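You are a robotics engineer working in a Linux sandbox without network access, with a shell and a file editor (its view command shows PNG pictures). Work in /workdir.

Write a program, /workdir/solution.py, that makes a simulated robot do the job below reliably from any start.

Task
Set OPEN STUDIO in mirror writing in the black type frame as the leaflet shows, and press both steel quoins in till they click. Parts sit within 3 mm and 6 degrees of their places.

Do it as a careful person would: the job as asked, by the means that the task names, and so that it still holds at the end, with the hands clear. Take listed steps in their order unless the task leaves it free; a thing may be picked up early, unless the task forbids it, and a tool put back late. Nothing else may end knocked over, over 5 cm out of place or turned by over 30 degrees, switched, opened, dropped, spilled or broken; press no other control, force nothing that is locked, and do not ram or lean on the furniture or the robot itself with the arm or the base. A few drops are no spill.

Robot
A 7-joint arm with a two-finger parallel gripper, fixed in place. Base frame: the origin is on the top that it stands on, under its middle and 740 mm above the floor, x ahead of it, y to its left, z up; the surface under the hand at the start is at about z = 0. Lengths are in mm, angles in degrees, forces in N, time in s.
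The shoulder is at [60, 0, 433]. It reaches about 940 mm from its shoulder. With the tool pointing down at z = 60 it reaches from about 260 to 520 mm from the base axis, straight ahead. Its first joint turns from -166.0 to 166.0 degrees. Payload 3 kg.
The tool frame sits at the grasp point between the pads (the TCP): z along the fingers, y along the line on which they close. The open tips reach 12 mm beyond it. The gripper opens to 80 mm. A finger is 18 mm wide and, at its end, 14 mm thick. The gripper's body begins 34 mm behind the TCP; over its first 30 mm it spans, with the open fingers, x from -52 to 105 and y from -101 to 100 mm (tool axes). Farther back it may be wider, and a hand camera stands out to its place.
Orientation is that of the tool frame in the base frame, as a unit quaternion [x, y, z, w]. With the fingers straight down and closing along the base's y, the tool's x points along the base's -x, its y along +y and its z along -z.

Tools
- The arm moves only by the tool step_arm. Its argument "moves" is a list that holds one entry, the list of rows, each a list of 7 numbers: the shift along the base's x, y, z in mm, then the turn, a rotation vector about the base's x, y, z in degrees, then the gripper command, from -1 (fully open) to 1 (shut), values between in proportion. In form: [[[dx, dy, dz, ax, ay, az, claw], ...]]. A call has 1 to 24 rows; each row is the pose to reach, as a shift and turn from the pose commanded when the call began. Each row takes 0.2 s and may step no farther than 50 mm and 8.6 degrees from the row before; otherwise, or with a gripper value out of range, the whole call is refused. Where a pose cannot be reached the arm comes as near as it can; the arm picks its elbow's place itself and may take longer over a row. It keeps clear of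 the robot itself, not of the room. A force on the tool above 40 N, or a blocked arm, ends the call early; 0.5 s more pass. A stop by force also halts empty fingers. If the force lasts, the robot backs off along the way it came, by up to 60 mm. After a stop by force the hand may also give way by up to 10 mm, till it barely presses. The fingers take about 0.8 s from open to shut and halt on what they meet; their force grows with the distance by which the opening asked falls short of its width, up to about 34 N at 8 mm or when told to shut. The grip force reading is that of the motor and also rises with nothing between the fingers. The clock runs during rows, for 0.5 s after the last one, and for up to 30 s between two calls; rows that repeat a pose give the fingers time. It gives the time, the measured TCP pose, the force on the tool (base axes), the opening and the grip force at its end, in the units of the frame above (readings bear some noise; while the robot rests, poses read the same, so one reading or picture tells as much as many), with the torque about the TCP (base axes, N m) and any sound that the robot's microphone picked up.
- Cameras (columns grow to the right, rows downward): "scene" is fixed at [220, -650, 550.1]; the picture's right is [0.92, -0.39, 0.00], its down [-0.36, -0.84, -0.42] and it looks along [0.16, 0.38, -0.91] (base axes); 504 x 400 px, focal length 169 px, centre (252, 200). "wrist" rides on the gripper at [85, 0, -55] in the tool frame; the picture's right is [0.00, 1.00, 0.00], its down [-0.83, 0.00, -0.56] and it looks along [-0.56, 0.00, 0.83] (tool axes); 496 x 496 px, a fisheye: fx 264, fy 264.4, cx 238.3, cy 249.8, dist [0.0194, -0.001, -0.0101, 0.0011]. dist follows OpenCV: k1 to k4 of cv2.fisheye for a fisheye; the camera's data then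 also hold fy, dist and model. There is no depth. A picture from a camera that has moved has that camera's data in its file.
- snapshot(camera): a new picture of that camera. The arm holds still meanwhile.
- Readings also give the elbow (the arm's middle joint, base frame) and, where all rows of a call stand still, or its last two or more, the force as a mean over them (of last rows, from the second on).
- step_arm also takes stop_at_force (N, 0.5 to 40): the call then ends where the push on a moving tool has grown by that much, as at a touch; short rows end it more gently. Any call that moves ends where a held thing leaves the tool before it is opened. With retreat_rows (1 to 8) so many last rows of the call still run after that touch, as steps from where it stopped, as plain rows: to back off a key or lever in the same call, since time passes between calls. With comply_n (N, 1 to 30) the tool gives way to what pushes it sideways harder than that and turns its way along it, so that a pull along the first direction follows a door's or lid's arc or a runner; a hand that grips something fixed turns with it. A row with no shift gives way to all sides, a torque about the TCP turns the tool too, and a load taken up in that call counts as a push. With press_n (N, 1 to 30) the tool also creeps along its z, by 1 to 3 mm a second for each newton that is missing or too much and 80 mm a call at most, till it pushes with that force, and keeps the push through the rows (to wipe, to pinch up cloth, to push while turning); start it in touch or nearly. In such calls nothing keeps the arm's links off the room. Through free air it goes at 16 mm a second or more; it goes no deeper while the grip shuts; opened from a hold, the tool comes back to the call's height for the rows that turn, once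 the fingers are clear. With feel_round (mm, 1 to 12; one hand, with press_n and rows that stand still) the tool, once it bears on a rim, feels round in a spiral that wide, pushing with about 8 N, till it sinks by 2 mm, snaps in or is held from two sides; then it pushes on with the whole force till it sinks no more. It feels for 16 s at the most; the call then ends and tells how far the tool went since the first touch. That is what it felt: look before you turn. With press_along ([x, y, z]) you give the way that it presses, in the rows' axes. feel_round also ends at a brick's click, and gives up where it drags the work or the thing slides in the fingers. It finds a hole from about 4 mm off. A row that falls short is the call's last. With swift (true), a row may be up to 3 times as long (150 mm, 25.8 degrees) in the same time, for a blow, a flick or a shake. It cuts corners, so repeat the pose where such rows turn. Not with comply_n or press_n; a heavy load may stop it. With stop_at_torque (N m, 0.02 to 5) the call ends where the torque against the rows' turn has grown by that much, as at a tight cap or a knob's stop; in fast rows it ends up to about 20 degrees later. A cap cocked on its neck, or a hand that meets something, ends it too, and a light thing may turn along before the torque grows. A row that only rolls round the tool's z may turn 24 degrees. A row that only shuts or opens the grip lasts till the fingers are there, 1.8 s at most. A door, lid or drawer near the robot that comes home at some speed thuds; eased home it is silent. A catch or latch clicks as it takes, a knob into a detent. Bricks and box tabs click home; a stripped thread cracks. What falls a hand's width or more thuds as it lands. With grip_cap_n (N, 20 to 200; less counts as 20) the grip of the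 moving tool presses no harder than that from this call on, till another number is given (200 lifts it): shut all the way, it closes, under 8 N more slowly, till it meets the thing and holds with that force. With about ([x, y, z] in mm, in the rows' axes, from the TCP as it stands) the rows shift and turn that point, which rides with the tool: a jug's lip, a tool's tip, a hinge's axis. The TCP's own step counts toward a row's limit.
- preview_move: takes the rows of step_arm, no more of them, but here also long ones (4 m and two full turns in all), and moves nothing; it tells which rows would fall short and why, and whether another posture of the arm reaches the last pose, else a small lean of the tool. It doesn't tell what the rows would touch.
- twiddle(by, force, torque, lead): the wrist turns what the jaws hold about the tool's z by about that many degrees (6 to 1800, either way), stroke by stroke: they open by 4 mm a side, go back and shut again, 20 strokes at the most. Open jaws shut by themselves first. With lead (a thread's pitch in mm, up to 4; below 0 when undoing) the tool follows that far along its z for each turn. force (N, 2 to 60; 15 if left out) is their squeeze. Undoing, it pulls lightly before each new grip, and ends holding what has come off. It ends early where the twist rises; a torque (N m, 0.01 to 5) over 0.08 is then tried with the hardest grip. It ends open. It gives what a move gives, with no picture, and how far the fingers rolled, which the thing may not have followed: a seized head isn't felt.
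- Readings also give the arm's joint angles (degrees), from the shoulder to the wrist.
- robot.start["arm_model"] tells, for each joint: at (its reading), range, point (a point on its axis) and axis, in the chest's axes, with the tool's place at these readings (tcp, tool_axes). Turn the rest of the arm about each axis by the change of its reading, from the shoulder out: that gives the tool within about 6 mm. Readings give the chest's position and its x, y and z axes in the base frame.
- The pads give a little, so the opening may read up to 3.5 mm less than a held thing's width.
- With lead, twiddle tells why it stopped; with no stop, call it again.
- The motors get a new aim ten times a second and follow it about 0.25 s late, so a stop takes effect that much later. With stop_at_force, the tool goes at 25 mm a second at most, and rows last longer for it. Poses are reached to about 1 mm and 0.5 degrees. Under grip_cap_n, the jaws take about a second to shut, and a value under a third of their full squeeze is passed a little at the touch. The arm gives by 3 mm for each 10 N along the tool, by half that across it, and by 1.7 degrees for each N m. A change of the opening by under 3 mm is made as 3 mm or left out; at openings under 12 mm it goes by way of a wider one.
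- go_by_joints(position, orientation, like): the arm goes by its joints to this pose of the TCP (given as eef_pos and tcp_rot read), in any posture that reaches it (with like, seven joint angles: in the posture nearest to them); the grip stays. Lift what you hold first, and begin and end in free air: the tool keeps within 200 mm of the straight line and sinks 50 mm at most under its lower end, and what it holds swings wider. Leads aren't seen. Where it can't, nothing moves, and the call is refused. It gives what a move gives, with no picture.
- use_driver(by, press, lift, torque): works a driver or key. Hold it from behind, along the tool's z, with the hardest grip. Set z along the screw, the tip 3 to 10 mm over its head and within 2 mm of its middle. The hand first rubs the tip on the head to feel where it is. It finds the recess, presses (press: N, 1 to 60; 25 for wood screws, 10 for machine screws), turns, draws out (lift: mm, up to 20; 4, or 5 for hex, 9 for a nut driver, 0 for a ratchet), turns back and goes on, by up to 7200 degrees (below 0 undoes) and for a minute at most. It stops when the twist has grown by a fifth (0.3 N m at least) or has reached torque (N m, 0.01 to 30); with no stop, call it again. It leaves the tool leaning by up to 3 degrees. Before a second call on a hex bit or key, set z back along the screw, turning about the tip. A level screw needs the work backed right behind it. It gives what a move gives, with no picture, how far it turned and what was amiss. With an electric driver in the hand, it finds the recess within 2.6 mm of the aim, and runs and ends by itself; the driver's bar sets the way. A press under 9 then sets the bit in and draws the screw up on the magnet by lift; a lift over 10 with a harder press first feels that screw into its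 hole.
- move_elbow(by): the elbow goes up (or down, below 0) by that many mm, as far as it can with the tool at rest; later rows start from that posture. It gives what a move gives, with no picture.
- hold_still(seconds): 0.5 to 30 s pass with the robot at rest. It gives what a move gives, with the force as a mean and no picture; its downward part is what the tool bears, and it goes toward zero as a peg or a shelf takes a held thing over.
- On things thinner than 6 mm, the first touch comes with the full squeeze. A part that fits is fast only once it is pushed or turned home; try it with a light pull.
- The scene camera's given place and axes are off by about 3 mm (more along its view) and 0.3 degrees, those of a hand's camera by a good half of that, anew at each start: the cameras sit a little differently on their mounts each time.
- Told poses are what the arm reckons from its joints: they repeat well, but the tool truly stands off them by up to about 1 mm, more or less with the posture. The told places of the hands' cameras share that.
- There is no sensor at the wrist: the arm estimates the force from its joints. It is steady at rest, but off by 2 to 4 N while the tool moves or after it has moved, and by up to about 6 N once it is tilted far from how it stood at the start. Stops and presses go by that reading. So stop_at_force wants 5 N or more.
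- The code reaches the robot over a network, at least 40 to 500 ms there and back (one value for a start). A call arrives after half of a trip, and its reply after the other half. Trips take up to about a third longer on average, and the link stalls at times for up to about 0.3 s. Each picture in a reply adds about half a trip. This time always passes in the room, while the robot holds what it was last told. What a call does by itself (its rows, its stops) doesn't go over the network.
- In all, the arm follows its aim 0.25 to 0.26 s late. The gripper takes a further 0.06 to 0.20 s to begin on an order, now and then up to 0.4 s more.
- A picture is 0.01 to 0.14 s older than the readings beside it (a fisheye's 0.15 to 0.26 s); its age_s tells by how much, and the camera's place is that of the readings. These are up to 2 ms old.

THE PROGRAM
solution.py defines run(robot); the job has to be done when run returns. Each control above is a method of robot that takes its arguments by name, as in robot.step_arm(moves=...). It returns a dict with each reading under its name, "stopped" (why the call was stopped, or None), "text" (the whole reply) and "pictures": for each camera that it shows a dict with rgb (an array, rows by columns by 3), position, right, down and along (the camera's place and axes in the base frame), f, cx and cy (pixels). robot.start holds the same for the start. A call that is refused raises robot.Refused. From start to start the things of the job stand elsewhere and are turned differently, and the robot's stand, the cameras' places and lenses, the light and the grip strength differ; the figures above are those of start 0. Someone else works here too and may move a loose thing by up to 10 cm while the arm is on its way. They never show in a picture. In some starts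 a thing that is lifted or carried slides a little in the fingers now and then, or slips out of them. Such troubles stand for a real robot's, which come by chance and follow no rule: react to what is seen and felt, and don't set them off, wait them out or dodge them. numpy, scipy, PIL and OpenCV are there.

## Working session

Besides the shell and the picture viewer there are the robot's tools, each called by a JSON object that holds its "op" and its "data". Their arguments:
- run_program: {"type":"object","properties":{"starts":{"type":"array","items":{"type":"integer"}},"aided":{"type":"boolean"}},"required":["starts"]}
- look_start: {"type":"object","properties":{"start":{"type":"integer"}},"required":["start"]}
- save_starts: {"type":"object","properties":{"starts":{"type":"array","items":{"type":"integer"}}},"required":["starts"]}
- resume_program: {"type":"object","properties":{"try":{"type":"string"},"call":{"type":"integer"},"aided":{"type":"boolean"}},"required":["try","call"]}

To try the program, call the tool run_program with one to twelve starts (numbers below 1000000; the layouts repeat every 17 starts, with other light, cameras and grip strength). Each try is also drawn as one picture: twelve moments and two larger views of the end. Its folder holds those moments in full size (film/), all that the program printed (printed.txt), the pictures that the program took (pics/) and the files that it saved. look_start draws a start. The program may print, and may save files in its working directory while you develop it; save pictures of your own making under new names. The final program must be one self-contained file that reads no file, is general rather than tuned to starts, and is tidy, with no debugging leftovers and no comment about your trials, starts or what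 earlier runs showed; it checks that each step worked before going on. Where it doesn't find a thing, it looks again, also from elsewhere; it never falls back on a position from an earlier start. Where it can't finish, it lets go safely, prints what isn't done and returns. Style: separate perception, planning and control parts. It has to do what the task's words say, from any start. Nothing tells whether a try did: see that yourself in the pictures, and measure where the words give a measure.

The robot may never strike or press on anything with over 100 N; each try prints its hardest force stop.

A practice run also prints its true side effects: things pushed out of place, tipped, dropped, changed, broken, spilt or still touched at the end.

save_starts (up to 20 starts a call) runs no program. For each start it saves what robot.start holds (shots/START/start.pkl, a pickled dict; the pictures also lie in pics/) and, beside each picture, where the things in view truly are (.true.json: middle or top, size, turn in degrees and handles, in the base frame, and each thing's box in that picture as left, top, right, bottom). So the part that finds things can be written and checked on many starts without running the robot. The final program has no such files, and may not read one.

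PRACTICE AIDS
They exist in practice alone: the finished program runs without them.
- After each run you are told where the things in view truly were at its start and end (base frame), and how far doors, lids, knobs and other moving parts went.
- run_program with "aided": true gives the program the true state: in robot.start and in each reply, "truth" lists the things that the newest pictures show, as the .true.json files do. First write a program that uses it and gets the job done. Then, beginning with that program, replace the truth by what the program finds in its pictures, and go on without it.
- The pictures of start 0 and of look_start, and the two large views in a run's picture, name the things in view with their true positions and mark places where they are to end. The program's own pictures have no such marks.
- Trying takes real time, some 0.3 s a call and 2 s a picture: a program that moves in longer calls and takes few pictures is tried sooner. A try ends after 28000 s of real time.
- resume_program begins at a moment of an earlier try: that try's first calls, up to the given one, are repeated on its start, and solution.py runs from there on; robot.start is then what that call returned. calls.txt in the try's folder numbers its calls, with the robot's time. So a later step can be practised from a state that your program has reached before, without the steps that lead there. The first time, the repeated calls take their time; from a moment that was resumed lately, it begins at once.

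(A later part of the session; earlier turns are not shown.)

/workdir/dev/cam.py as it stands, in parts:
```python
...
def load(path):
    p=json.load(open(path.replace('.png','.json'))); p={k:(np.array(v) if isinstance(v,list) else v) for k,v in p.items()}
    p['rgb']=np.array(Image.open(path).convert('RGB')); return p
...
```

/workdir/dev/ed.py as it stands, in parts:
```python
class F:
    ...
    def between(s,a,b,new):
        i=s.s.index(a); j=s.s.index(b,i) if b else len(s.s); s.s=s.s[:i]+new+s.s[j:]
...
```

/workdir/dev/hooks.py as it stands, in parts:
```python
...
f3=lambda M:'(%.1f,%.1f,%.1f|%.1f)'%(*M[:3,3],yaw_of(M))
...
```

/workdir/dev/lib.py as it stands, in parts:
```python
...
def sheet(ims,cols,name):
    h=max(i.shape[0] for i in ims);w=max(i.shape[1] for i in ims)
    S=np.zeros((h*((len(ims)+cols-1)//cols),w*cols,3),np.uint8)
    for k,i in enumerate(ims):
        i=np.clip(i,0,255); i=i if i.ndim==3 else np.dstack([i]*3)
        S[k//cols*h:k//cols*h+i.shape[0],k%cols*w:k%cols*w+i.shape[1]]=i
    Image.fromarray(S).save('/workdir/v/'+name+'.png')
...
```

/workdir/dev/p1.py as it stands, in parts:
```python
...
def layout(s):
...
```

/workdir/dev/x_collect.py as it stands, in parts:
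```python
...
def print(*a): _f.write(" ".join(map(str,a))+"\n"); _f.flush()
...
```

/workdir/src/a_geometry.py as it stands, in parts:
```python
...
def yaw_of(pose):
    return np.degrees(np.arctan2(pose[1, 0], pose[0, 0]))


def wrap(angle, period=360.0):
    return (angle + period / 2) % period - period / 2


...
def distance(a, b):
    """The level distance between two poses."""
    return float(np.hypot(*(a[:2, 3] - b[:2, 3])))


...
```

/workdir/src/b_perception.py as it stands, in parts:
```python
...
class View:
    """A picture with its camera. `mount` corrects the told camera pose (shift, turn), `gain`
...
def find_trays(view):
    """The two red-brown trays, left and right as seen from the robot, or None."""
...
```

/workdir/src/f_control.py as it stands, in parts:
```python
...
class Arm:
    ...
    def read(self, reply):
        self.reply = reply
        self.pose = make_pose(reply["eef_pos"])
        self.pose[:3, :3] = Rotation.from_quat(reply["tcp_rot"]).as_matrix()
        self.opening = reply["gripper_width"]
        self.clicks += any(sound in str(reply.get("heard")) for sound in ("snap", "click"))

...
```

{"op": "run_program", "data": {"starts": [79,81,72], "aided": true}}

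```text
start 79: the program ran to its end; ended at 1129 s after 590 calls; force stops 1, the hardest at 40 N; side effects: none; picture: runs/018_start79/film.png
truly, at the start (base frame, mm): type frame middle [274.0, 198.0, 9.0], turned 60.0 degrees; leaf block middle [138.0, 308.0, 17.0], turned -45.0 degrees; letter o block middle [81.0, 364.0, 17.0], turned -46.0 degrees; letter p block middle [25.0, 308.0, 17.0], turned -49.0 degrees; letter e block middle [194.0, 364.0, 17.0], turned -41.0 degrees; letter n block middle [138.0, 421.0, 17.0], turned -50.0 degrees; leaf block middle [332.0, -7.0, 17.0], turned -45.0 degrees; letter s block middle [81.0, 251.0, 17.0], turned -41.0 degrees; letter t block middle [25.0, 421.0, 17.0], turned -49.0 degrees; letter u block middle [313.0, -113.0, 12.0], turned -71.0 degrees; letter d block middle [81.0, 477.0, 17.0], turned -44.0 degrees; letter i block middle [-38.0, 339.0, 17.0], turned 24.0 degrees; letter o block middle [459.0, -108.0, 17.0], turned 69.0 degrees; narrow spacer bar middle [424.0, -7.0, 13.0], turned -45.0 degrees; wide spacer bar middle [460.0, 28.0, 13.0], turned -45.0 degrees; spring quoin middle [460.0, 106.0, 14.0], turned -45.0 degrees
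truly, at the end (base frame, mm): type frame middle [274.0, 198.0, 9.0], turned 60.0 degrees; leaf block middle [267.0, 282.0, 15.0], turned -120.0 degrees; letter o block middle [254.0, 258.0, 15.0], turned -120.0 degrees; letter p block middle [239.0, 233.0, 15.0], turned 60.0 degrees; letter e block middle [227.0, 213.0, 15.0], turned 60.0 degrees; letter n block middle [213.0, 188.0, 15.0], turned 60.0 degrees; leaf block middle [198.0, 163.0, 15.0], turned -120.0 degrees; letter s block middle [313.0, 252.0, 15.0], turned 60.0 degrees; letter t block middle [300.0, 230.0, 15.0], turned 60.0 degrees; letter u block middle [286.0, 207.0, 15.0], turned 60.0 degrees; letter d block middle [271.0, 181.0, 15.0], turned 60.0 degrees; letter i block middle [260.0, 162.0, 15.0], turned -120.0 degrees; letter o block middle [248.0, 141.0, 15.0], turned 60.0 degrees; narrow spacer bar middle [256.0, 208.0, 11.0], turned 60.0 degrees; wide spacer bar middle [305.0, 181.0, 11.0], turned 60.0 degrees; spring quoin middle [343.0, 203.0, 12.0], turned 60.0 degrees
OPEN STUDIO is set and both quoins have clicked.

start 81: the program ran to its end; ended at 1082 s after 606 calls; force stops 0; side effects: none; picture: runs/018_start81/film.png
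truly, at the start (base frame, mm): type frame middle [448.0, 335.0, 9.0], turned 84.0 degrees; leaf block middle [280.0, 315.0, 17.0], turned 0.0 degrees; letter o block middle [200.0, 315.0, 17.0], turned -1.0 degrees; letter p block middle [178.0, 257.0, 17.0], turned 5.0 degrees; letter e block middle [280.0, 395.0, 17.0], turned 4.0 degrees; letter n block middle [200.0, 395.0, 17.0], turned -5.0 degrees; leaf block middle [640.0, 230.0, 17.0], turned 0.0 degrees; letter s block middle [280.0, 235.0, 17.0], turned 4.0 degrees; letter t block middle [120.0, 315.0, 17.0], turned -4.0 degrees; letter u block middle [788.0, 239.0, 17.0], turned 55.0 degrees; letter d block middle [120.0, 395.0, 17.0], turned 1.0 degrees; letter i block middle [96.0, 230.0, 17.0], turned 124.0 degrees; letter o block middle [722.0, 135.0, 12.0], turned 105.0 degrees; narrow spacer bar middle [705.0, 295.0, 13.0], turned 0.0 degrees; wide spacer bar middle [705.0, 345.0, 13.0], turned 0.0 degrees; spring quoin middle [650.0, 400.0, 14.0], turned 0.0 degrees
truly, at the end (base frame, mm): type frame middle [448.0, 336.0, 9.0], turned 84.0 degrees; leaf block middle [408.0, 409.0, 15.0], turned -96.0 degrees; letter o block middle [203.0, 315.0, 17.0], turned -6.0 degrees; letter p block middle [402.0, 353.0, 15.0], turned 84.0 degrees; letter e block middle [399.0, 330.0, 15.0], turned 84.0 degrees; letter n block middle [396.0, 302.0, 15.0], turned 84.0 degrees; leaf block middle [393.0, 273.0, 15.0], turned 84.0 degrees; letter s block middle [461.0, 401.0, 15.0], turned 84.0 degrees; letter t block middle [458.0, 375.0, 15.0], turned 84.0 degrees; letter u block middle [456.0, 349.0, 15.0], turned 84.0 degrees; letter d block middle [452.0, 318.0, 15.0], turned 84.0 degrees; letter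 i block middle [96.0, 230.0, 17.0], turned 124.0 degrees; letter o block middle [405.0, 382.0, 15.0], turned 84.0 degrees; narrow spacer bar middle [427.0, 338.0, 11.0], turned 84.0 degrees; wide spacer bar middle [705.0, 345.0, 13.0], turned 0.0 degrees; spring quoin middle [650.0, 400.0, 14.0], turned 0.0 degrees
Stopped: the I part could not be set: the I part cannot be reached.
Not done: I, O, wide spacer, quoin, quoin

start 72: the program ran to its end; ended at 30 s after 17 calls; force stops 0; side effects: none; picture: runs/018_start72/film.png
truly, at the start (base frame, mm): type frame middle [338.0, -458.0, 9.0], turned 166.0 degrees; leaf block middle [315.0, -280.0, 17.0], turned -90.0 degrees; letter o block middle [315.0, -200.0, 17.0], turned -91.0 degrees; letter p block middle [235.0, -200.0, 17.0], turned -94.0 degrees; letter e block middle [395.0, -280.0, 17.0], turned -86.0 degrees; letter n block middle [395.0, -200.0, 17.0], turned -95.0 degrees; leaf block middle [230.0, -640.0, 17.0], turned -90.0 degrees; letter s block middle [235.0, -280.0, 17.0], turned -86.0 degrees; letter t block middle [315.0, -120.0, 17.0], turned -94.0 degrees; letter u block middle [221.0, -741.0, 17.0], turned 82.0 degrees; letter d block middle [395.0, -120.0, 17.0], turned -89.0 degrees; letter i block middle [224.0, -151.0, 17.0], turned 178.0 degrees; narrow spacer bar middle [295.0, -705.0, 13.0], turned -90.0 degrees; wide spacer bar middle [345.0, -705.0, 13.0], turned -90.0 degrees; spring quoin middle [400.0, -650.0, 14.0], turned -90.0 degrees; spring quoin middle [400.0, -740.0, 14.0], turned -90.0 degrees
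truly, at the end (base frame, mm): type frame middle [338.0, -458.0, 9.0], turned 166.0 degrees; leaf block middle [315.0, -280.0, 17.0], turned -90.0 degrees; letter o block middle [315.0, -200.0, 17.0], turned -91.0 degrees; letter p block middle [235.0, -200.0, 17.0], turned -94.0 degrees; letter e block middle [395.0, -280.0, 17.0], turned -86.0 degrees; letter n block middle [395.0, -200.0, 17.0], turned -95.0 degrees; leaf block middle [230.0, -640.0, 17.0], turned -90.0 degrees; letter s block middle [235.0, -280.0, 17.0], turned -86.0 degrees; letter t block middle [315.0, -120.0, 17.0], turned -94.0 degrees; letter u block middle [221.0, -741.0, 17.0], turned 82.0 degrees; letter d block middle [395.0, -120.0, 17.0], turned -89.0 degrees; letter i block middle [224.0, -151.0, 17.0], turned 178.0 degrees; letter o block middle [69.0, -723.0, 12.0], turned 174.0 degrees; narrow spacer bar middle [295.0, -705.0, 13.0], turned -90.0 degrees; wide spacer bar middle [345.0, -705.0, 13.0], turned -90.0 degrees; spring quoin middle [400.0, -650.0, 14.0], turned -90.0 degrees
Stopped: the trays were not found.
Not done: leaf, O, P, E, N, leaf, narrow spacer, S, T, U, D, I, O, wide spacer, quoin, quoin
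```

```bash
cd /workdir && python3 dev/sum.py runs/018_* | cut -c1-900; cat > /tmp/t.py <<'EOF'
exec(open('/workdir/dev/p1.py').read().split("if __name__")[0])
for s in (13,11,4): B=layout(s); print([p.kind[:2]+f3(p.pose) for p in B.parts if p.kind in 'PUIO'],f3(B.frame))
EOF
python3 /tmp/t.py; ls runs/018_start72/pics | head -20; head -30 runs/018_start72/dev.txt | cut -c1-200
```

```text
## 018_start72 L4 29s Stopped: the trays were not found. | Not done: leaf, O, P, E, N, leaf, narrow spacer, S, T, U, D, I, O, wide spacer, quoin, quoin
   16:TROUBLE the trays were not found 
   worst [('D', 338.5, 105), ('T', 322.9, 100), ('N', 315.2, 99)] frame moved 0
## 018_start79 L11 1129s OPEN STUDIO is set and both quoins have clicked.
   40:FRAMEMOVED (3.1,-0.2,0.0|-0.2); 314:TROUBLE the S part met something in the frame; 433:FORGET D (288.0,171.4,3.0|59.3); 558:press_in  {'heard': 'snap'}  6:  limit at 40 N; 582:press_in  {'heard': 'snap'}  9: GUARD  
   worst [('qu', 77.6, 0), ('qu', 1.6, 0), ('le', 1.5, 0)] frame moved 0
## 018_start81 L13 1082s Stopped: the I part could not be set: the I part cannot be reached. | Not done: I, O, wide spacer, quoin, quoin
   54:FRAMEMOVED (-0.4,-0.4,0.0|0.6); 76:take  6: GUARD  ; 77:TROUBLE the fingers met something beside the O part; 85:take  8: the held thing left the tool; the commanded pose is now the measured on; 85:FORGET O (198.7,314.8,43.2|-1.6); 86:TROUBLE the O part slipped out; 125:SLID P (-0.2,1.4,-2.8|-0.1,1.1,-0.2) 0.94; 153:SLID E (1.9,1.2,0.1|0.1,0.0,-0.1) 0.92; 181:SLID N (1.9,1.4,-0.1|0.1,-0.2,-0.1) 0.86; 398:FORGET I (400.0,426.9,0.0|83.8); 398:TROUBLE the I part cannot be reached; 408:FORGET I (406.6,425.4,0.0|83.6); 408:TROUBLE the I part cannot be reached; 605:TROUBLE the I part could not be set: the I part cannot be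 reached (+26 more)
   worst [('I', 360.2, 40), ('wi', 222.8, 84), ('qu', 185.6, 84)] frame moved 1
['O(200.0,315.0,5.3|-1.0)', 'P(178.0,257.0,5.3|5.0)', 'U(788.0,239.0,5.3|55.0)', 'I(96.0,230.0,5.3|124.0)', 'O(722.0,135.0,0.0|105.0)'] (448.0,335.0,0.0|84.0)
['O(81.0,364.0,5.3|-46.0)', 'P(25.0,308.0,5.3|-49.0)', 'U(313.0,-113.0,0.0|-71.0)', 'I(-38.0,339.0,5.3|24.0)', 'O(459.0,-108.0,5.3|69.0)'] (274.0,198.0,0.0|60.0)
['O(315.0,-200.0,5.3|-91.0)', 'P(235.0,-200.0,5.3|-94.0)', 'U(221.0,-741.0,5.3|82.0)', 'I(224.0,-151.0,5.3|178.0)', 'O(69.0,-723.0,0.0|174.0)'] (338.0,-458.0,0.0|166.0)
000_scene.json
000_scene.png
000_wrist.json
000_wrist.png
005_scene.json
005_scene.png
008_scene.json
008_scene.png
013_scene.json
013_scene.png
020_scene.json
020_scene.png
1  2s rise 388.5,-372.8,340.3 f -0.2,0.2,0.4 w 80.1   
3  5s travel 532.4,-82.5,400.4 f 0.1,0.5,0.5 w 80.1   [-25, -10, 14, 134, 3, 55, -47]
4  snap 0 survey/run
6  10s travel 103.5,-528.9,400.1 f 0.1,0.4,-0.4 w 80.1   [-63, -1, -22, 124, 0, 57, -50]
7  snap 1 survey/run
9  16s travel 449.3,168.6,399.7 f -0.6,1.5,-0.1 w 80.1   [14, -19, 9, 144, 3, 55, -40]
10  17s travel 483.5,237.4,399.8 f -1.1,0.2,-0.3 w 80.1   [17, -9, 12, 133, 2, 55, -42]
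11  snap 2 survey/run
13  22s travel 88.3,-284.4,399.7 f 0.0,2.0,0.7 w 80.1   [-23, -79, -52, 160, -50, 91, -19]
14  26s travel -217.6,-492.9,400.0 f -0.6,1.3,-0.3 w 80.1   [-14, -64, -81, 112, -63, 88, -9]
15  28s move_elbow -217.2,-493.1,401.1 f -1.1,0.2,0.0 w 80.1   [-3, -11, -114, 117, -12, 59, -41]
16  snap 3 survey/run
TROUBLE the trays were not found
17  29s rise -217.3,-492.9,400.8 f -1.2,0.3,0.0 w 80.1   
```

View /workdir/runs/018_start72/pics/000_scene.png

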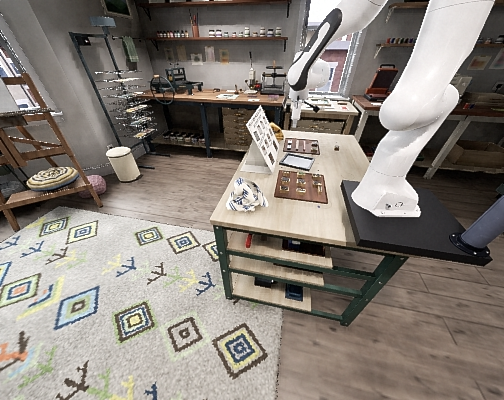

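```bash
cd /workdir && grep -n "" runs/018_start81/dev.txt | sed -n '/^[0-9]*:38[0-9] /,/^[0-9]*:42[0-9] /p' | cut -d: -f2- | cut -c1-170 | head -70; grep "^END" runs/018_start81/dev.txt | cut -c1-600; cat dev/lib.py | cut -c1-200
```

```text
380  714s push_home F-16.4,-62.2,30.4 f 2.8,1.3,2.4 w 0.0   
381  717s push_home F-16.8,-43.1,30.8 f 2.5,0.6,0.9 w 0.0   
382  719s push_home F-16.2,-41.3,31.2 f 2.9,-1.9,0.5 w 0.0   
383  721s push_home F-15.8,-42.4,30.1 f 1.8,1.5,0.5 w 0.0   
384  723s rise F-16.4,-42.6,75.7 f 0.9,-0.8,-0.2 w 0.0   
385  snap 55 inspect_frame/verify
   review DF(-16.7,-6.1,2.7|0.2)
== place 11 I (-38.0,-5.9,3.0|0.0)
386  726s find F-16.0,-42.6,75.5 f 0.9,-0.8,-0.3 w 79.9   
388  728s travel F44.1,-36.1,159.9 f 2.2,-0.7,0.2 w 79.9   [38, 30, 3, 122, -3, 28, -47]
389  snap 56 visit/search_at
   review TF(40.5,-5.8,3.0|0.0) SF(66.2,-5.8,3.0|0.0) UF(14.0,-5.8,3.0|0.0)
   discover missing ['O', 'I']
391  732s travel F58.0,-5.2,159.2 f 1.1,-1.1,1.7 w 79.9   [41, 29, 3, 124, -4, 27, -43]
392  snap 57 visit/search_at
   review TF(40.5,-5.8,3.0|0.0) SF(66.2,-5.8,3.0|0.0) UF(14.0,-5.8,3.0|0.0)
   discover missing ['O', 'I']
394  736s travel 591.6,392.6,159.6 f -1.4,1.3,0.1 w 79.9   [33, 41, 3, 100, -3, 39, -52]
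395  snap 58 visit/search_at
   review 
   discover missing ['O']
397  744s travel 399.8,487.2,160.0 f -0.7,3.2,-0.4 w 79.9   [51, 33, 4, 117, -5, 31, -32]
398  snap 59 visit/search_at
   FORGET I (400.0,426.9,0.0|83.8)
   discover missing ['O', 'I']
   review 
   discover missing ['O', 'I']
TROUBLE the I part cannot be reached
399  747s find 400.3,487.0,160.0 f -0.6,3.2,-0.5 w 79.9   
401  749s travel 400.3,487.0,160.0 f -0.6,3.2,-0.5 w 79.9   [51, 33, 4, 117, -5, 31, -32]
402  snap 60 visit/search_at
   review 
   discover missing ['O', 'I']
404  753s travel F58.3,-5.6,159.4 f 2.4,0.6,0.2 w 79.9   [40, 29, 4, 124, -4, 27, -42]
405  snap 61 visit/search_at
   review TF(40.5,-5.8,3.0|0.0) SF(66.2,-5.8,3.0|0.0) UF(14.0,-5.8,3.0|0.0)
   discover missing ['O']
407  760s travel 406.5,485.5,160.2 f 0.3,1.7,-0.5 w 79.9   [51, 33, 4, 116, -4, 31, -33]
408  snap 62 visit/search_at
   FORGET I (406.6,425.4,0.0|83.6)
   discover missing ['O', 'I']
   review 
   discover missing ['O', 'I']
TROUBLE the I part cannot be reached
409  764s find 406.5,485.4,160.2 f 0.3,1.7,-0.5 w 79.9   
411  766s travel 406.5,485.4,160.2 f 0.3,1.6,-0.5 w 79.9   [51, 33, 4, 116, -4, 31, -33]
412  snap 63 visit/search_at
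   review 
   discover missing ['O', 'I']
414  770s travel F58.0,-5.6,160.5 f 1.2,0.0,-0.6 w 79.9   [41, 28, 4, 124, -4, 27, -43]
415  snap 64 visit/search_at
   review TF(40.5,-5.8,3.0|0.0) SF(66.2,-5.8,3.0|0.0) UF(14.0,-5.8,3.0|0.0)
   discover missing ['O']
417  777s travel 406.0,485.8,160.2 f 0.3,-0.1,1.1 w 79.9   [50, 33, 5, 116, -5, 31, -32]
418  snap 65 visit/search_at
   FORGET I (406.4,425.7,0.0|83.9)
   discover missing ['O', 'I']
   review 
   discover missing ['O', 'I']
TROUBLE the I part cannot be reached
419  781s find 406.2,485.7,160.2 f 0.3,-0.2,1.1 w 79.9   
421  782s travel 406.3,485.7,160.2 f 0.3,-0.3,1.1 w 79.9   [50, 33, 5, 116, -5, 31, -32]
END wi(37.0,-254.4,5.1|-83.8) na(0.0,20.9,3.0|0.0) N(-38.6,47.7,3.0|0.0) le(-67.8,47.8,3.0|0.0) le(68.8,47.7,3.0|0.0) T(40.5,-5.8,3.0|0.0) qu(94.8,-282.9,5.1|-84.1) qu(84.9,-193.3,5.1|-84.3) P(12.5,47.7,3.0|0.0) D(-15.7,-5.9,3.0|0.0) O(41.5,47.7,3.0|0.0) S(66.2,-5.8,3.0|0.0) U(14.0,-5.8,3.0|0.0) E(-11.1,47.7,3.0|0.0) O(-46.7,242.0,5.0|90.6) I(85.3,49.7,-0.3|0.1)
import glob,pickle,time,sys,json
exec(''.join(open(f).read() for f in sorted(glob.glob('/workdir/src/*.py'))))
np.set_printoptions(suppress=True,linewidth=200,precision=2)
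from PIL import Image
def KIND(n):
    return {'leaf block':'leaf','narrow spacer bar':NARROW,'wide spacer bar':WIDE,'spring quoin':QUOIN}.get(n) or (n[7].upper() if n.endswith(' block') else None)
def mkview(l,mount): return View(l['pic'],mount,(PALM+finger_boxes(l['w']+5*bool(l.get('held')))).grown(1.5).at(l['pose']),l.get('gain',np.ones(3)))
def tparts(truth): return [Part(KIND(t['name']),make_pose((*t['centre'][:2],{0:0,5:5.3,3:3}.get(int(t['foot_top_z'][0]),t['foot_top_z'][0])),t['yaw'])) for t in truth if KIND(t['name'])]
def sheet(ims,cols,name):
    h=max(i.shape[0] for i in ims);w=max(i.shape[1] for i in ims)
    S=np.zeros((h*((len(ims)+cols-1)//cols),w*cols,3),np.uint8)
    for k,i in enumerate(ims):
        i=np.clip(i,0,255); i=i if i.ndim==3 else np.dstack([i]*3)
        S[k//cols*h:k//cols*h+i.shape[0],k%cols*w:k%cols*w+i.shape[1]]=i
    Image.fromarray(S).save('/workdir/v/'+name+'.png')
f3=lambda M:'(%.1f,%.1f,%.1f|%.1f)'%(*M[:3,3],yaw_of(M))
def overlay(v,shape,pose,hid=Boxes(),size=300,span=None,zoom=None):
    e=shape(apply(inverse(pose),v.eye)).at(pose); e=e.where(v.shows(e.points,hid)); px=v.project(e.points)
    n,off,c=find_edges(v,e,1.5)
    mid=(px.min(0)+px.max(0))/2; z=zoom or size/(np.ptp(px,axis=0).max()+30)
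    M=np.array([[z,0,size/2-mid[0]*z],[0,z,size/2-mid[1]*z]])
    im=cv2.warpAffine(v.picture['rgb'],M,(size,size),flags=cv2.INTER_CUBIC).astype(float)
    im=np.clip(im*230/np.percentile(im,99),0,255).astype(np.uint8).copy()
    for p,o,k in zip(px,off,c):
        cv2.circle(im,tuple(np.round((M@[*p,1])*8).astype(int)),8,(0,255,0) if abs(o)<.8 and k>10 else (255,0,0),-1,cv2.LINE_AA,3)
    return im
search_span=lambda k:(4,4,0)
```

```bash
cd /workdir && head -60 runs/018_start81/dev.txt | grep -v "review $" | cut -c1-150 | head -48; cat > /tmp/t.py <<'EOF'
exec(open('/workdir/dev/lib.py').read())
L=pickle.load(open('runs/018_start81/log.pkl','rb'))
I=[i for i,l in enumerate(L) if 'search_at' in l['tag']][:4]+[58,61]
sheet([L[i]['pic']['rgb'] for i in I],3,'a'); print(I)
EOF
python3 /tmp/t.py
```

```text
1  2s rise 522.5,2.4,339.9 f 0.1,1.2,-1.4 w 79.9   
3  6s travel 458.6,317.7,339.9 f 1.3,2.4,0.3 w 79.9   [40, 0, -1, 133, 0, 47, -52]
4  snap 0 visit/map_bench
   leaflet (487.2,463.3,-0.0|-1.9) 0.99
   frame (448.0,334.5,0.0|83.8) 0.94
6  11s travel F0.2,-0.1,89.9 f 2.1,0.0,0.5 w 79.9   [37, 34, 2, 131, -5, 15, -86]
7  snap 1 visit/calibrate
9  17s travel F-0.1,-0.2,89.7 f 2.1,0.4,1.3 w 79.9   [68, 38, -22, 128, 42, 20, 31]
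10  19s travel F-0.2,-0.3,89.7 f 1.4,-0.9,0.9 w 79.9   [75, 40, -28, 127, 49, 24, 56]
11  20s move_elbow F0.3,0.3,89.7 f 1.9,-1.4,0.1 w 79.9   [58, 36, -13, 130, 27, 17, 71]
12  snap 2 visit/calibrate
14  26s travel F-0.2,-0.2,90.1 f 3.4,-0.3,-1.8 w 79.9   [39, 34, 1, 131, -4, 15, 3]
15  snap 3 visit/calibrate
16  PREVIEW would fall short: row 2 (row 2: joint 7 at its end (1 is at the shoulder); short by 0.0 mm and 11.0 
17  PREVIEW would fall short: row 3, 4 (row 3: joint 7 at its end (1 is at the shoulder); short by 0.0 mm and 11
18  PREVIEW would fall short: row 3, 4 (row 3: joint 7 at its end (1 is at the shoulder); short by 0.0 mm and 12
19  PREVIEW would fall short: row 3, 4 (row 3: joint 7 at its end (1 is at the shoulder); short by 0.0 mm and 12
20  PREVIEW would fall short: row 3, 4 (row 3: joint 7 at its end (1 is at the shoulder); short by 0.0 mm and 13
21  PREVIEW would fall short: row 2 (row 2: joint 7 at its end (1 is at the shoulder); short by 0.0 mm and 12.0 
22  PREVIEW would fall short: row 3, 4 (row 3: joint 7 at its end (1 is at the shoulder); short by 0.0 mm and 12
23  PREVIEW would fall short: row 3, 4 (row 3: joint 7 at its end (1 is at the shoulder); short by 0.0 mm and 12
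24  PREVIEW would fall short: row 3, 4 (row 3: joint 7 at its end (1 is at the shoulder); short by 0.0 mm and 13
25  PREVIEW would fall short: row 3, 4 (row 3: joint 7 at its end (1 is at the shoulder); short by 0.0 mm and 13
26  PREVIEW would fall short: row 2 (row 2: joint 7 at its end (1 is at the shoulder); short by 2.0 mm and 12.0 
27  PREVIEW would fall short: row 3, 4 (row 3: joint 7 at its end (1 is at the shoulder); short by 0.0 mm and 12
28  PREVIEW would fall short: row 3, 4 (row 3: joint 7 at its end (1 is at the shoulder); short by 1.0 mm and 13
29  PREVIEW would fall short: row 3, 4 (row 3: joint 7 at its end (1 is at the shoulder); short by 0.0 mm and 13
30  PREVIEW would fall short: row 3, 4 (row 3: joint 2, 7 at its end (1 is at the shoulder); short by 2.0 mm and
   mount [ 1.19 -0.41  0.73 -0.09 -0.05 -0.05] (446.7,335.5,0.0|83.9) 0.98 3
32  38s travel 255.4,354.0,159.9 f 0.6,1.2,-2.1 w 79.9   [69, 13, -6, 154, 7, 13, 56]
33  snap 4 visit/search_at
   discover missing ['leaf', 'O', 'narrow spacer', 'U', 'I', 'wide spacer', 'quoin']
35  49s travel 195.4,264.4,160.3 f 0.4,2.1,0.3 w 79.9   [49, 3, 12, 173, -7, 4, -23]
36  snap 5 visit/search_at
   review P(0.0,-0.3,0.0|0.1)
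   discover missing ['leaf', 'O', 'narrow spacer', 'U', 'I', 'wide spacer', 'quoin']
38  60s travel 723.5,411.9,159.4 f 0.0,1.5,-1.0 w 79.9   [29, 65, 5, 56, -5, 59, -56]
39  snap 6 visit/search_at
   discover missing ['leaf', 'O', 'U', 'I']
41  70s travel 722.9,261.8,160.6 f -0.5,3.4,0.7 w 79.9   [19, 49, 3, 85, -3, 46, -67]
42  snap 7 visit/search_at
   review na(0.4,-0.2,0.0|-0.1)
   discover missing ['I']
== place 0 leaf (68.8,47.8,3.0|0.0)
43  80s approach 722.9,261.7,160.5 f -0.4,3.2,0.1 w 56.2   
45  84s travel 278.4,313.5,66.3 f 1.4,1.9,-0.8 w 56.2   [48, 32, -1, 149, -42, -1, -91]
46  85s move_elbow 278.7,313.5,66.3 f 1.5,1.8,-0.9 w 56.2   [48, 32, -1, 149, -42, -1, -91]
47  snap 8 approach/_approach
[4, 5, 6, 7, 58, 61]
```

View /workdir/v/a.png

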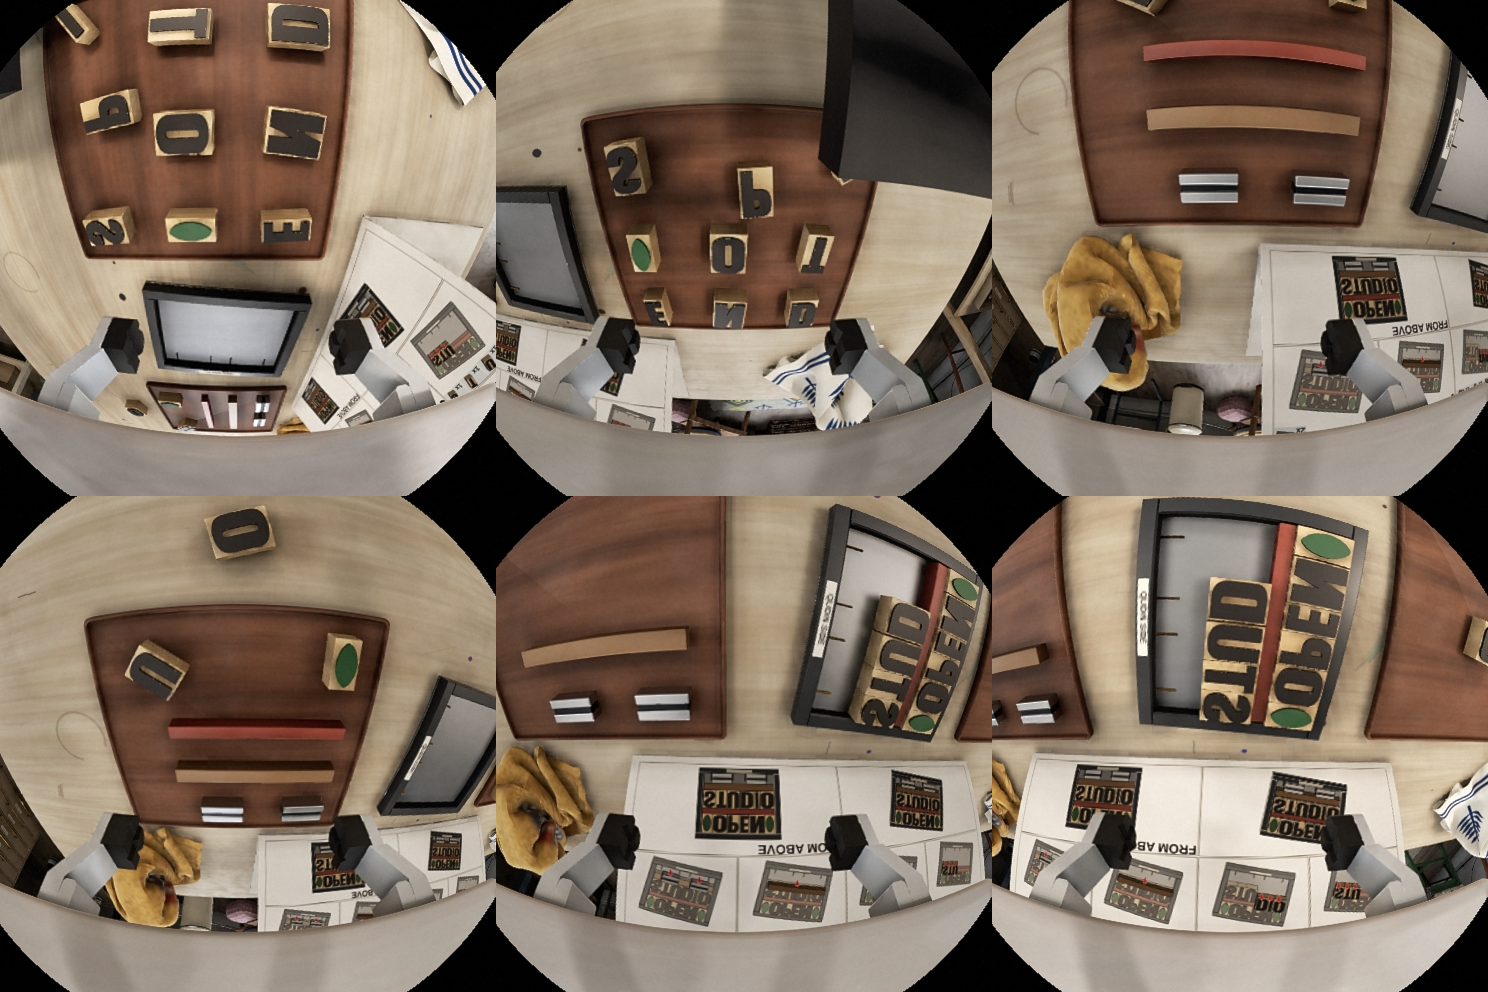

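```bash
cd /workdir && python3 - <<'EOF'
import pickle,glob,re,numpy as np
s=pickle.load(open('shots/13/start.pkl','rb'))
print([j['range'] for j in s['arm_model']['joints']] if 'joints' in s['arm_model'] else s['arm_model'])
print(sorted(int(p.split('/')[1]) for p in glob.glob('shots/*')))
J=[]
for f in glob.glob('runs/01[5-8]_*/dev.txt'):
    for l in open(f):
        m=re.search(r'\[(-?\d+(?:, -?\d+){6})\]\s*$',l)
        if m: J.append(eval(m.group(1)))
J=np.array(J); print(J.min(0),J.max(0),len(J))
EOF
grep -c PREVIEW runs/01[578]_*/dev.txt; grep PREVIEW runs/018_start79/dev.txt | cut -c1-130 | head -8
```

```text
{'at': [-28.09, 9.32, 6.58, 138.24, -1.96, 32.54, -19.91], 'range': [[-164.0, 164.0], [-99.0, 99.0], [-164.0, 164.0], [6.0, 174.0], [-164.0, 164.0], [-33.0, 179.0], [-209.0, 119.0]], 'point': [[60.0, 0.0, 0.0], [60.0, 0.0, 0.0], [105.1, -24.1, 311.9], [180.9, -53.8, 298.6], [439.4, -150.6, 19.1], [439.4, -150.6, 19.1], [522.1, -180.5, -87.9]], 'axis': [[0.0, 0.0, 1.0], [0.4708, 0.8822, 0.0], [0.1429, -0.0762, 0.9868], [0.368, 0.9297, 0.0186], [0.5054, -0.1832, -0.8432], [0.341, 0.9401, 0.0001], [-0.0002, 0.0002, -1.0]], 'slides': [False, False, False, False, False, False, False], 'tcp': [522.1, -180.5, -187.9], 'tool_axes': [[-1.0, 0.0004, 0.0002], [0.0004, 1.0, 0.0002], [-0.0002, 0.0002, -1.0]]}
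[0, 1, 2, 3, 4, 5, 6, 7, 8, 9, 10, 11, 12, 13, 14, 15, 16]
[ -98  -79 -114   54 -144  -33 -204] [128  73  63 174 152  91 100] 1199
runs/015_start38/dev.txt:15
runs/015_start39/dev.txt:15
runs/015_start45/dev.txt:300
runs/015_start47/dev.txt:15
runs/017_start55/dev.txt:0
runs/017_start62/dev.txt:0
runs/017_start64/dev.txt:15
runs/018_start72/dev.txt:0
runs/018_start79/dev.txt:40
runs/018_start81/dev.txt:15
6  PREVIEW would fall short: row 3 (row 3: joint 4 at its end (1 is at the shoulder); short by 81.0 mm and 0.0 
7  PREVIEW would fall short: row 3 (row 3: joint 4 at its end (1 is at the shoulder); short by 79.0 mm and 0.0 
8  PREVIEW would fall short: row 3 (row 3: joint 4 at its end (1 is at the shoulder); short by 80.0 mm and 0.0 
9  PREVIEW would fall short: row 4 (row 4: joint 4 at its end (1 is at the shoulder); short by 80.0 mm and 0.0 
10  PREVIEW would fall short: row 3 (row 3: joint 4 at its end (1 is at the shoulder); short by 51.0 mm and 0.0 
11  PREVIEW would fall short: row 3 (row 3: joint 4 at its end (1 is at the shoulder); short by 54.0 mm and 0.0 
12  PREVIEW would fall short: row 3 (row 3: joint 4 at its end (1 is at the shoulder); short by 51.0 mm and 0.0 
13  PREVIEW would fall short: row 3 (row 3: joint 4 at its end (1 is at the shoulder); short by 53.0 mm and 0.0 
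```

```bash
cd /workdir && python3 - <<'EOF'
import glob,json,re,numpy as np
R={}
for f in glob.glob('runs/*/pics/000_scene.json')+glob.glob('shots/*/pics/000_scene.json'):
    s=int(re.search(r'(?:start|shots/)(\d+)',f).group(1)); d=json.load(open(f)); R[s]=(np.round(d['position']).astype(int).tolist(),round(d['f']))
for l in range(17): print(l,[(s,*R[s]) for s in sorted(R) if s%17==l])
EOF
```

```text
0 [(0, [220, -650, 550], 169), (17, [50, -650, 550], 186), (51, [400, -650, 550], 182)]
1 [(1, [50, 500, 550], 223), (18, [50, 500, 710], 194), (52, [400, 650, 550], 228)]
2 [(2, [220, 500, 710], 213), (19, [50, 650, 550], 244), (53, [220, 500, 710], 231)]
3 [(3, [400, 500, 710], 206), (20, [400, 500, 710], 193), (54, [220, 650, 710], 197)]
4 [(4, [220, -650, 710], 169), (21, [400, -650, 710], 229), (38, [50, -650, 550], 195), (55, [400, -500, 710], 209), (72, [400, 650, 550], 188)]
5 [(5, [220, 500, 550], 196), (39, [400, -500, 710], 215)]
6 [(6, [220, 650, 550], 218), (57, [400, 650, 550], 195)]
7 [(7, [400, -500, 710], 230), (58, [220, 500, 710], 250)]
8 [(8, [400, -650, 550], 227), (25, [220, -500, 550], 174), (59, [400, -650, 550], 244)]
9 [(9, [400, -500, 550], 211), (26, [400, -500, 550], 254)]
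10 [(10, [220, 650, 550], 213)]
11 [(11, [50, 650, 710], 196), (28, [400, 500, 710], 206), (45, [220, 500, 550], 169), (62, [50, 500, 550], 224), (79, [220, 650, 550], 220)]
12 [(12, [50, -650, 710], 215)]
13 [(13, [50, 650, 710], 236), (30, [50, 650, 710], 233), (47, [50, 650, 550], 227), (64, [220, 500, 710], 206), (81, [220, 650, 710], 206)]
14 [(14, [400, 500, 710], 178), (31, [50, 650, 710], 169), (65, [220, 650, 710], 225)]
15 [(15, [400, 500, 710], 220)]
16 [(16, [50, -500, 550], 244), (67, [220, -500, 710], 226)]
```

{"op": "save_starts", "data": {"starts": [100,101,102,103,104,105,106,107,108,109,110,111,112,113,114,115,116,72]}}

```text
shots/100: start.pkl, pics/000_scene.true.json, pics/000_wrist.true.json
shots/101: start.pkl, pics/000_scene.true.json, pics/000_wrist.true.json
shots/102: start.pkl, pics/000_scene.true.json, pics/000_wrist.true.json
shots/103: start.pkl, pics/000_scene.true.json, pics/000_wrist.true.json
shots/104: start.pkl, pics/000_scene.true.json, pics/000_wrist.true.json
shots/105: start.pkl, pics/000_scene.true.json, pics/000_wrist.true.json
shots/106: start.pkl, pics/000_scene.true.json, pics/000_wrist.true.json
shots/107: start.pkl, pics/000_scene.true.json, pics/000_wrist.true.json
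shots/108: start.pkl, pics/000_scene.true.json, pics/000_wrist.true.json
shots/109: start.pkl, pics/000_scene.true.json, pics/000_wrist.true.json
shots/110: start.pkl, pics/000_scene.true.json, pics/000_wrist.true.json
shots/111: start.pkl, pics/000_scene.true.json, pics/000_wrist.true.json
shots/112: start.pkl, pics/000_scene.true.json, pics/000_wrist.true.json
shots/113: start.pkl, pics/000_scene.true.json, pics/000_wrist.true.json
shots/114: start.pkl, pics/000_scene.true.json, pics/000_wrist.true.json
shots/115: start.pkl, pics/000_scene.true.json, pics/000_wrist.true.json
shots/116: start.pkl, pics/000_scene.true.json, pics/000_wrist.true.json
shots/72: start.pkl, pics/000_scene.true.json, pics/000_wrist.true.json
```

{"op": "save_starts", "data": {"starts": [117,118,119,120,121,122,123,124,125,126,127,128,129,130,131,132,133,134,135,136]}}

```text
shots/117: start.pkl, pics/000_scene.true.json, pics/000_wrist.true.json
shots/118: start.pkl, pics/000_scene.true.json, pics/000_wrist.true.json
shots/119: start.pkl, pics/000_scene.true.json, pics/000_wrist.true.json
shots/120: start.pkl, pics/000_scene.true.json, pics/000_wrist.true.json
shots/121: start.pkl, pics/000_scene.true.json, pics/000_wrist.true.json
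shots/122: start.pkl, pics/000_scene.true.json, pics/000_wrist.true.json
shots/123: start.pkl, pics/000_scene.true.json, pics/000_wrist.true.json
shots/124: start.pkl, pics/000_scene.true.json, pics/000_wrist.true.json
shots/125: start.pkl, pics/000_scene.true.json, pics/000_wrist.true.json
shots/126: start.pkl, pics/000_scene.true.json, pics/000_wrist.true.json
shots/127: start.pkl, pics/000_scene.true.json, pics/000_wrist.true.json
shots/128: start.pkl, pics/000_scene.true.json, pics/000_wrist.true.json
shots/129: start.pkl, pics/000_scene.true.json, pics/000_wrist.true.json
shots/130: start.pkl, pics/000_scene.true.json, pics/000_wrist.true.json
shots/131: start.pkl, pics/000_scene.true.json, pics/000_wrist.true.json
shots/132: start.pkl, pics/000_scene.true.json, pics/000_wrist.true.json
shots/133: start.pkl, pics/000_scene.true.json, pics/000_wrist.true.json
shots/134: start.pkl, pics/000_scene.true.json, pics/000_wrist.true.json
shots/135: start.pkl, pics/000_scene.true.json, pics/000_wrist.true.json
shots/136: start.pkl, pics/000_scene.true.json, pics/000_wrist.true.json
```

{"op": "save_starts", "data": {"starts": [137,138,139,140,141,142,143,144,145,146,147,148,149,150,151,152,153,154,155,156]}}

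```text
shots/137: start.pkl, pics/000_scene.true.json, pics/000_wrist.true.json
shots/138: start.pkl, pics/000_scene.true.json, pics/000_wrist.true.json
shots/139: start.pkl, pics/000_scene.true.json, pics/000_wrist.true.json
shots/140: start.pkl, pics/000_scene.true.json, pics/000_wrist.true.json
shots/141: start.pkl, pics/000_scene.true.json, pics/000_wrist.true.json
shots/142: start.pkl, pics/000_scene.true.json, pics/000_wrist.true.json
shots/143: start.pkl, pics/000_scene.true.json, pics/000_wrist.true.json
shots/144: start.pkl, pics/000_scene.true.json, pics/000_wrist.true.json
shots/145: start.pkl, pics/000_scene.true.json, pics/000_wrist.true.json
shots/146: start.pkl, pics/000_scene.true.json, pics/000_wrist.true.json
shots/147: start.pkl, pics/000_scene.true.json, pics/000_wrist.true.json
shots/148: start.pkl, pics/000_scene.true.json, pics/000_wrist.true.json
shots/149: start.pkl, pics/000_scene.true.json, pics/000_wrist.true.json
shots/150: start.pkl, pics/000_scene.true.json, pics/000_wrist.true.json
shots/151: start.pkl, pics/000_scene.true.json, pics/000_wrist.true.json
shots/152: start.pkl, pics/000_scene.true.json, pics/000_wrist.true.json
shots/153: start.pkl, pics/000_scene.true.json, pics/000_wrist.true.json
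shots/154: start.pkl, pics/000_scene.true.json, pics/000_wrist.true.json
shots/155: start.pkl, pics/000_scene.true.json, pics/000_wrist.true.json
shots/156: start.pkl, pics/000_scene.true.json, pics/000_wrist.true.json
```

{"op": "save_starts", "data": {"starts": [157,158,159,160,161,162,163,164,165,166,167,168,169,170,171,172,173,174,175,176]}}

```text
shots/157: start.pkl, pics/000_scene.true.json, pics/000_wrist.true.json
shots/158: start.pkl, pics/000_scene.true.json, pics/000_wrist.true.json
shots/159: start.pkl, pics/000_scene.true.json, pics/000_wrist.true.json
shots/160: start.pkl, pics/000_scene.true.json, pics/000_wrist.true.json
shots/161: start.pkl, pics/000_scene.true.json, pics/000_wrist.true.json
shots/162: start.pkl, pics/000_scene.true.json, pics/000_wrist.true.json
shots/163: start.pkl, pics/000_scene.true.json, pics/000_wrist.true.json
shots/164: start.pkl, pics/000_scene.true.json, pics/000_wrist.true.json
shots/165: start.pkl, pics/000_scene.true.json, pics/000_wrist.true.json
shots/166: start.pkl, pics/000_scene.true.json, pics/000_wrist.true.json
shots/167: start.pkl, pics/000_scene.true.json, pics/000_wrist.true.json
shots/168: start.pkl, pics/000_scene.true.json, pics/000_wrist.true.json
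shots/169: start.pkl, pics/000_scene.true.json, pics/000_wrist.true.json
shots/170: start.pkl, pics/000_scene.true.json, pics/000_wrist.true.json
shots/171: start.pkl, pics/000_scene.true.json, pics/000_wrist.true.json
shots/172: start.pkl, pics/000_scene.true.json, pics/000_wrist.true.json
shots/173: start.pkl, pics/000_scene.true.json, pics/000_wrist.true.json
shots/174: start.pkl, pics/000_scene.true.json, pics/000_wrist.true.json
shots/175: start.pkl, pics/000_scene.true.json, pics/000_wrist.true.json
shots/176: start.pkl, pics/000_scene.true.json, pics/000_wrist.true.json
```

```bash
cd /workdir && cat > dev/s1.py <<'EOF'
exec(open('/workdir/dev/p1.py').read().split("if __name__")[0])
LAY={s:layout(s) for s in range(17)}
bad=[];bw=[]
for d in sorted(glob.glob('/workdir/shots/*'),key=lambda d:int(d.split('/')[-1])):
    s=int(d.split('/')[-1]); st=pickle.load(open(d+'/start.pkl','rb')); pic=st['pictures']['scene']; T=LAY[s%17].trays
    err=lambda r:None if r is None else round(max(distance(a,b)+2*abs(wrap(yaw_of(a)-yaw_of(b))) for a,b in zip(r,T)))
    e=err(find_trays(View(pic)))
    if e is None or e>30: bad.append((s,s%17,e,np.round(pic['position']).astype(int).tolist()))
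print(bad)
print([(l,np.round(between(B.trays)[:2,3]).astype(int).tolist(),round(yaw_of(between(B.trays)))) for l,B in LAY.items()])
print(sorted({(int(d.split('/')[-1])%17,*np.round(pickle.load(open(d+'/start.pkl','rb'))['eef_pos'],-1).astype(int).tolist()) for d in glob.glob('/workdir/shots/*')})[:60])
EOF
OMP_NUM_THREADS=1 python3 dev/s1.py | cut -c1-1500
```

```text
[(72, 4, None, [400, 650, 550]), (102, 0, None, [220, 650, 550]), (140, 4, None, [220, 500, 550]), (158, 5, None, [220, 650, 550]), (161, 8, None, [400, 650, 710])]
[(0, [319, -463], -90), (1, [463, 318], 1), (2, [466, 319], -2), (3, [318, -64], -92), (4, [316, -463], -90), (5, [318, -465], -89), (6, [468, 321], -1), (7, [463, 316], 0), (8, [320, -167], -91), (9, [480, -33], -45), (10, [463, 316], 0), (11, [268, 179], -45), (12, [478, -37], -47), (13, [463, 316], 0), (14, [104, 551], 45), (15, [316, -63], -90), (16, [551, -104], -45)]
[(0, -190, -510, 290), (0, -120, -380, 320), (0, 200, -400, 260), (0, 310, -370, 340), (0, 320, -310, 320), (0, 360, -380, 310), (1, 180, 440, 330), (1, 200, 500, 350), (1, 450, 0, 320), (1, 470, 130, 290), (1, 490, -20, 340), (1, 500, 260, 300), (2, 460, -160, 270), (2, 460, -140, 320), (2, 470, 120, 280), (2, 480, -80, 280), (2, 480, -20, 330), (2, 560, -40, 250), (3, 140, -400, 240), (3, 300, -450, 260), (3, 340, -400, 250), (3, 340, -340, 340), (3, 480, 60, 320), (3, 500, -40, 300), (4, -170, -490, 250), (4, -140, -380, 320), (4, -60, -460, 320), (4, 40, -370, 330), (4, 290, -390, 250), (4, 390, -370, 270), (4, 450, -170, 300), (5, -20, -550, 310), (5, 160, -360, 340), (5, 280, -330, 310), (5, 290, -410, 280), (5, 320, -460, 340), (5, 410, -250, 250), (6, 280, 400, 330), (6, 300, 350, 310), (6, 310, 410, 300), (6, 400, 280, 270), (6, 480, -20, 260), (6, 480, 170, 330),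 (7, 230, 500, 280), (7, 240, 400, 340), (7, 460, -110, 320), (7, 480, -40, 290), (7, 490, 280, 250), (8, 10, -490, 290), (8, 110, -490, 270), (8, 110, -400, 280), (8, 270, -400, 270), (8, 520, 0, 260), (9, 240, -350, 320), (9, 300, -440, 260), (9, 350, -280, 310), (9, 380, -290, 340), (9, 440, -280, 300), (10, 160, 470, 300), (10, 180, 390, 280)]
```

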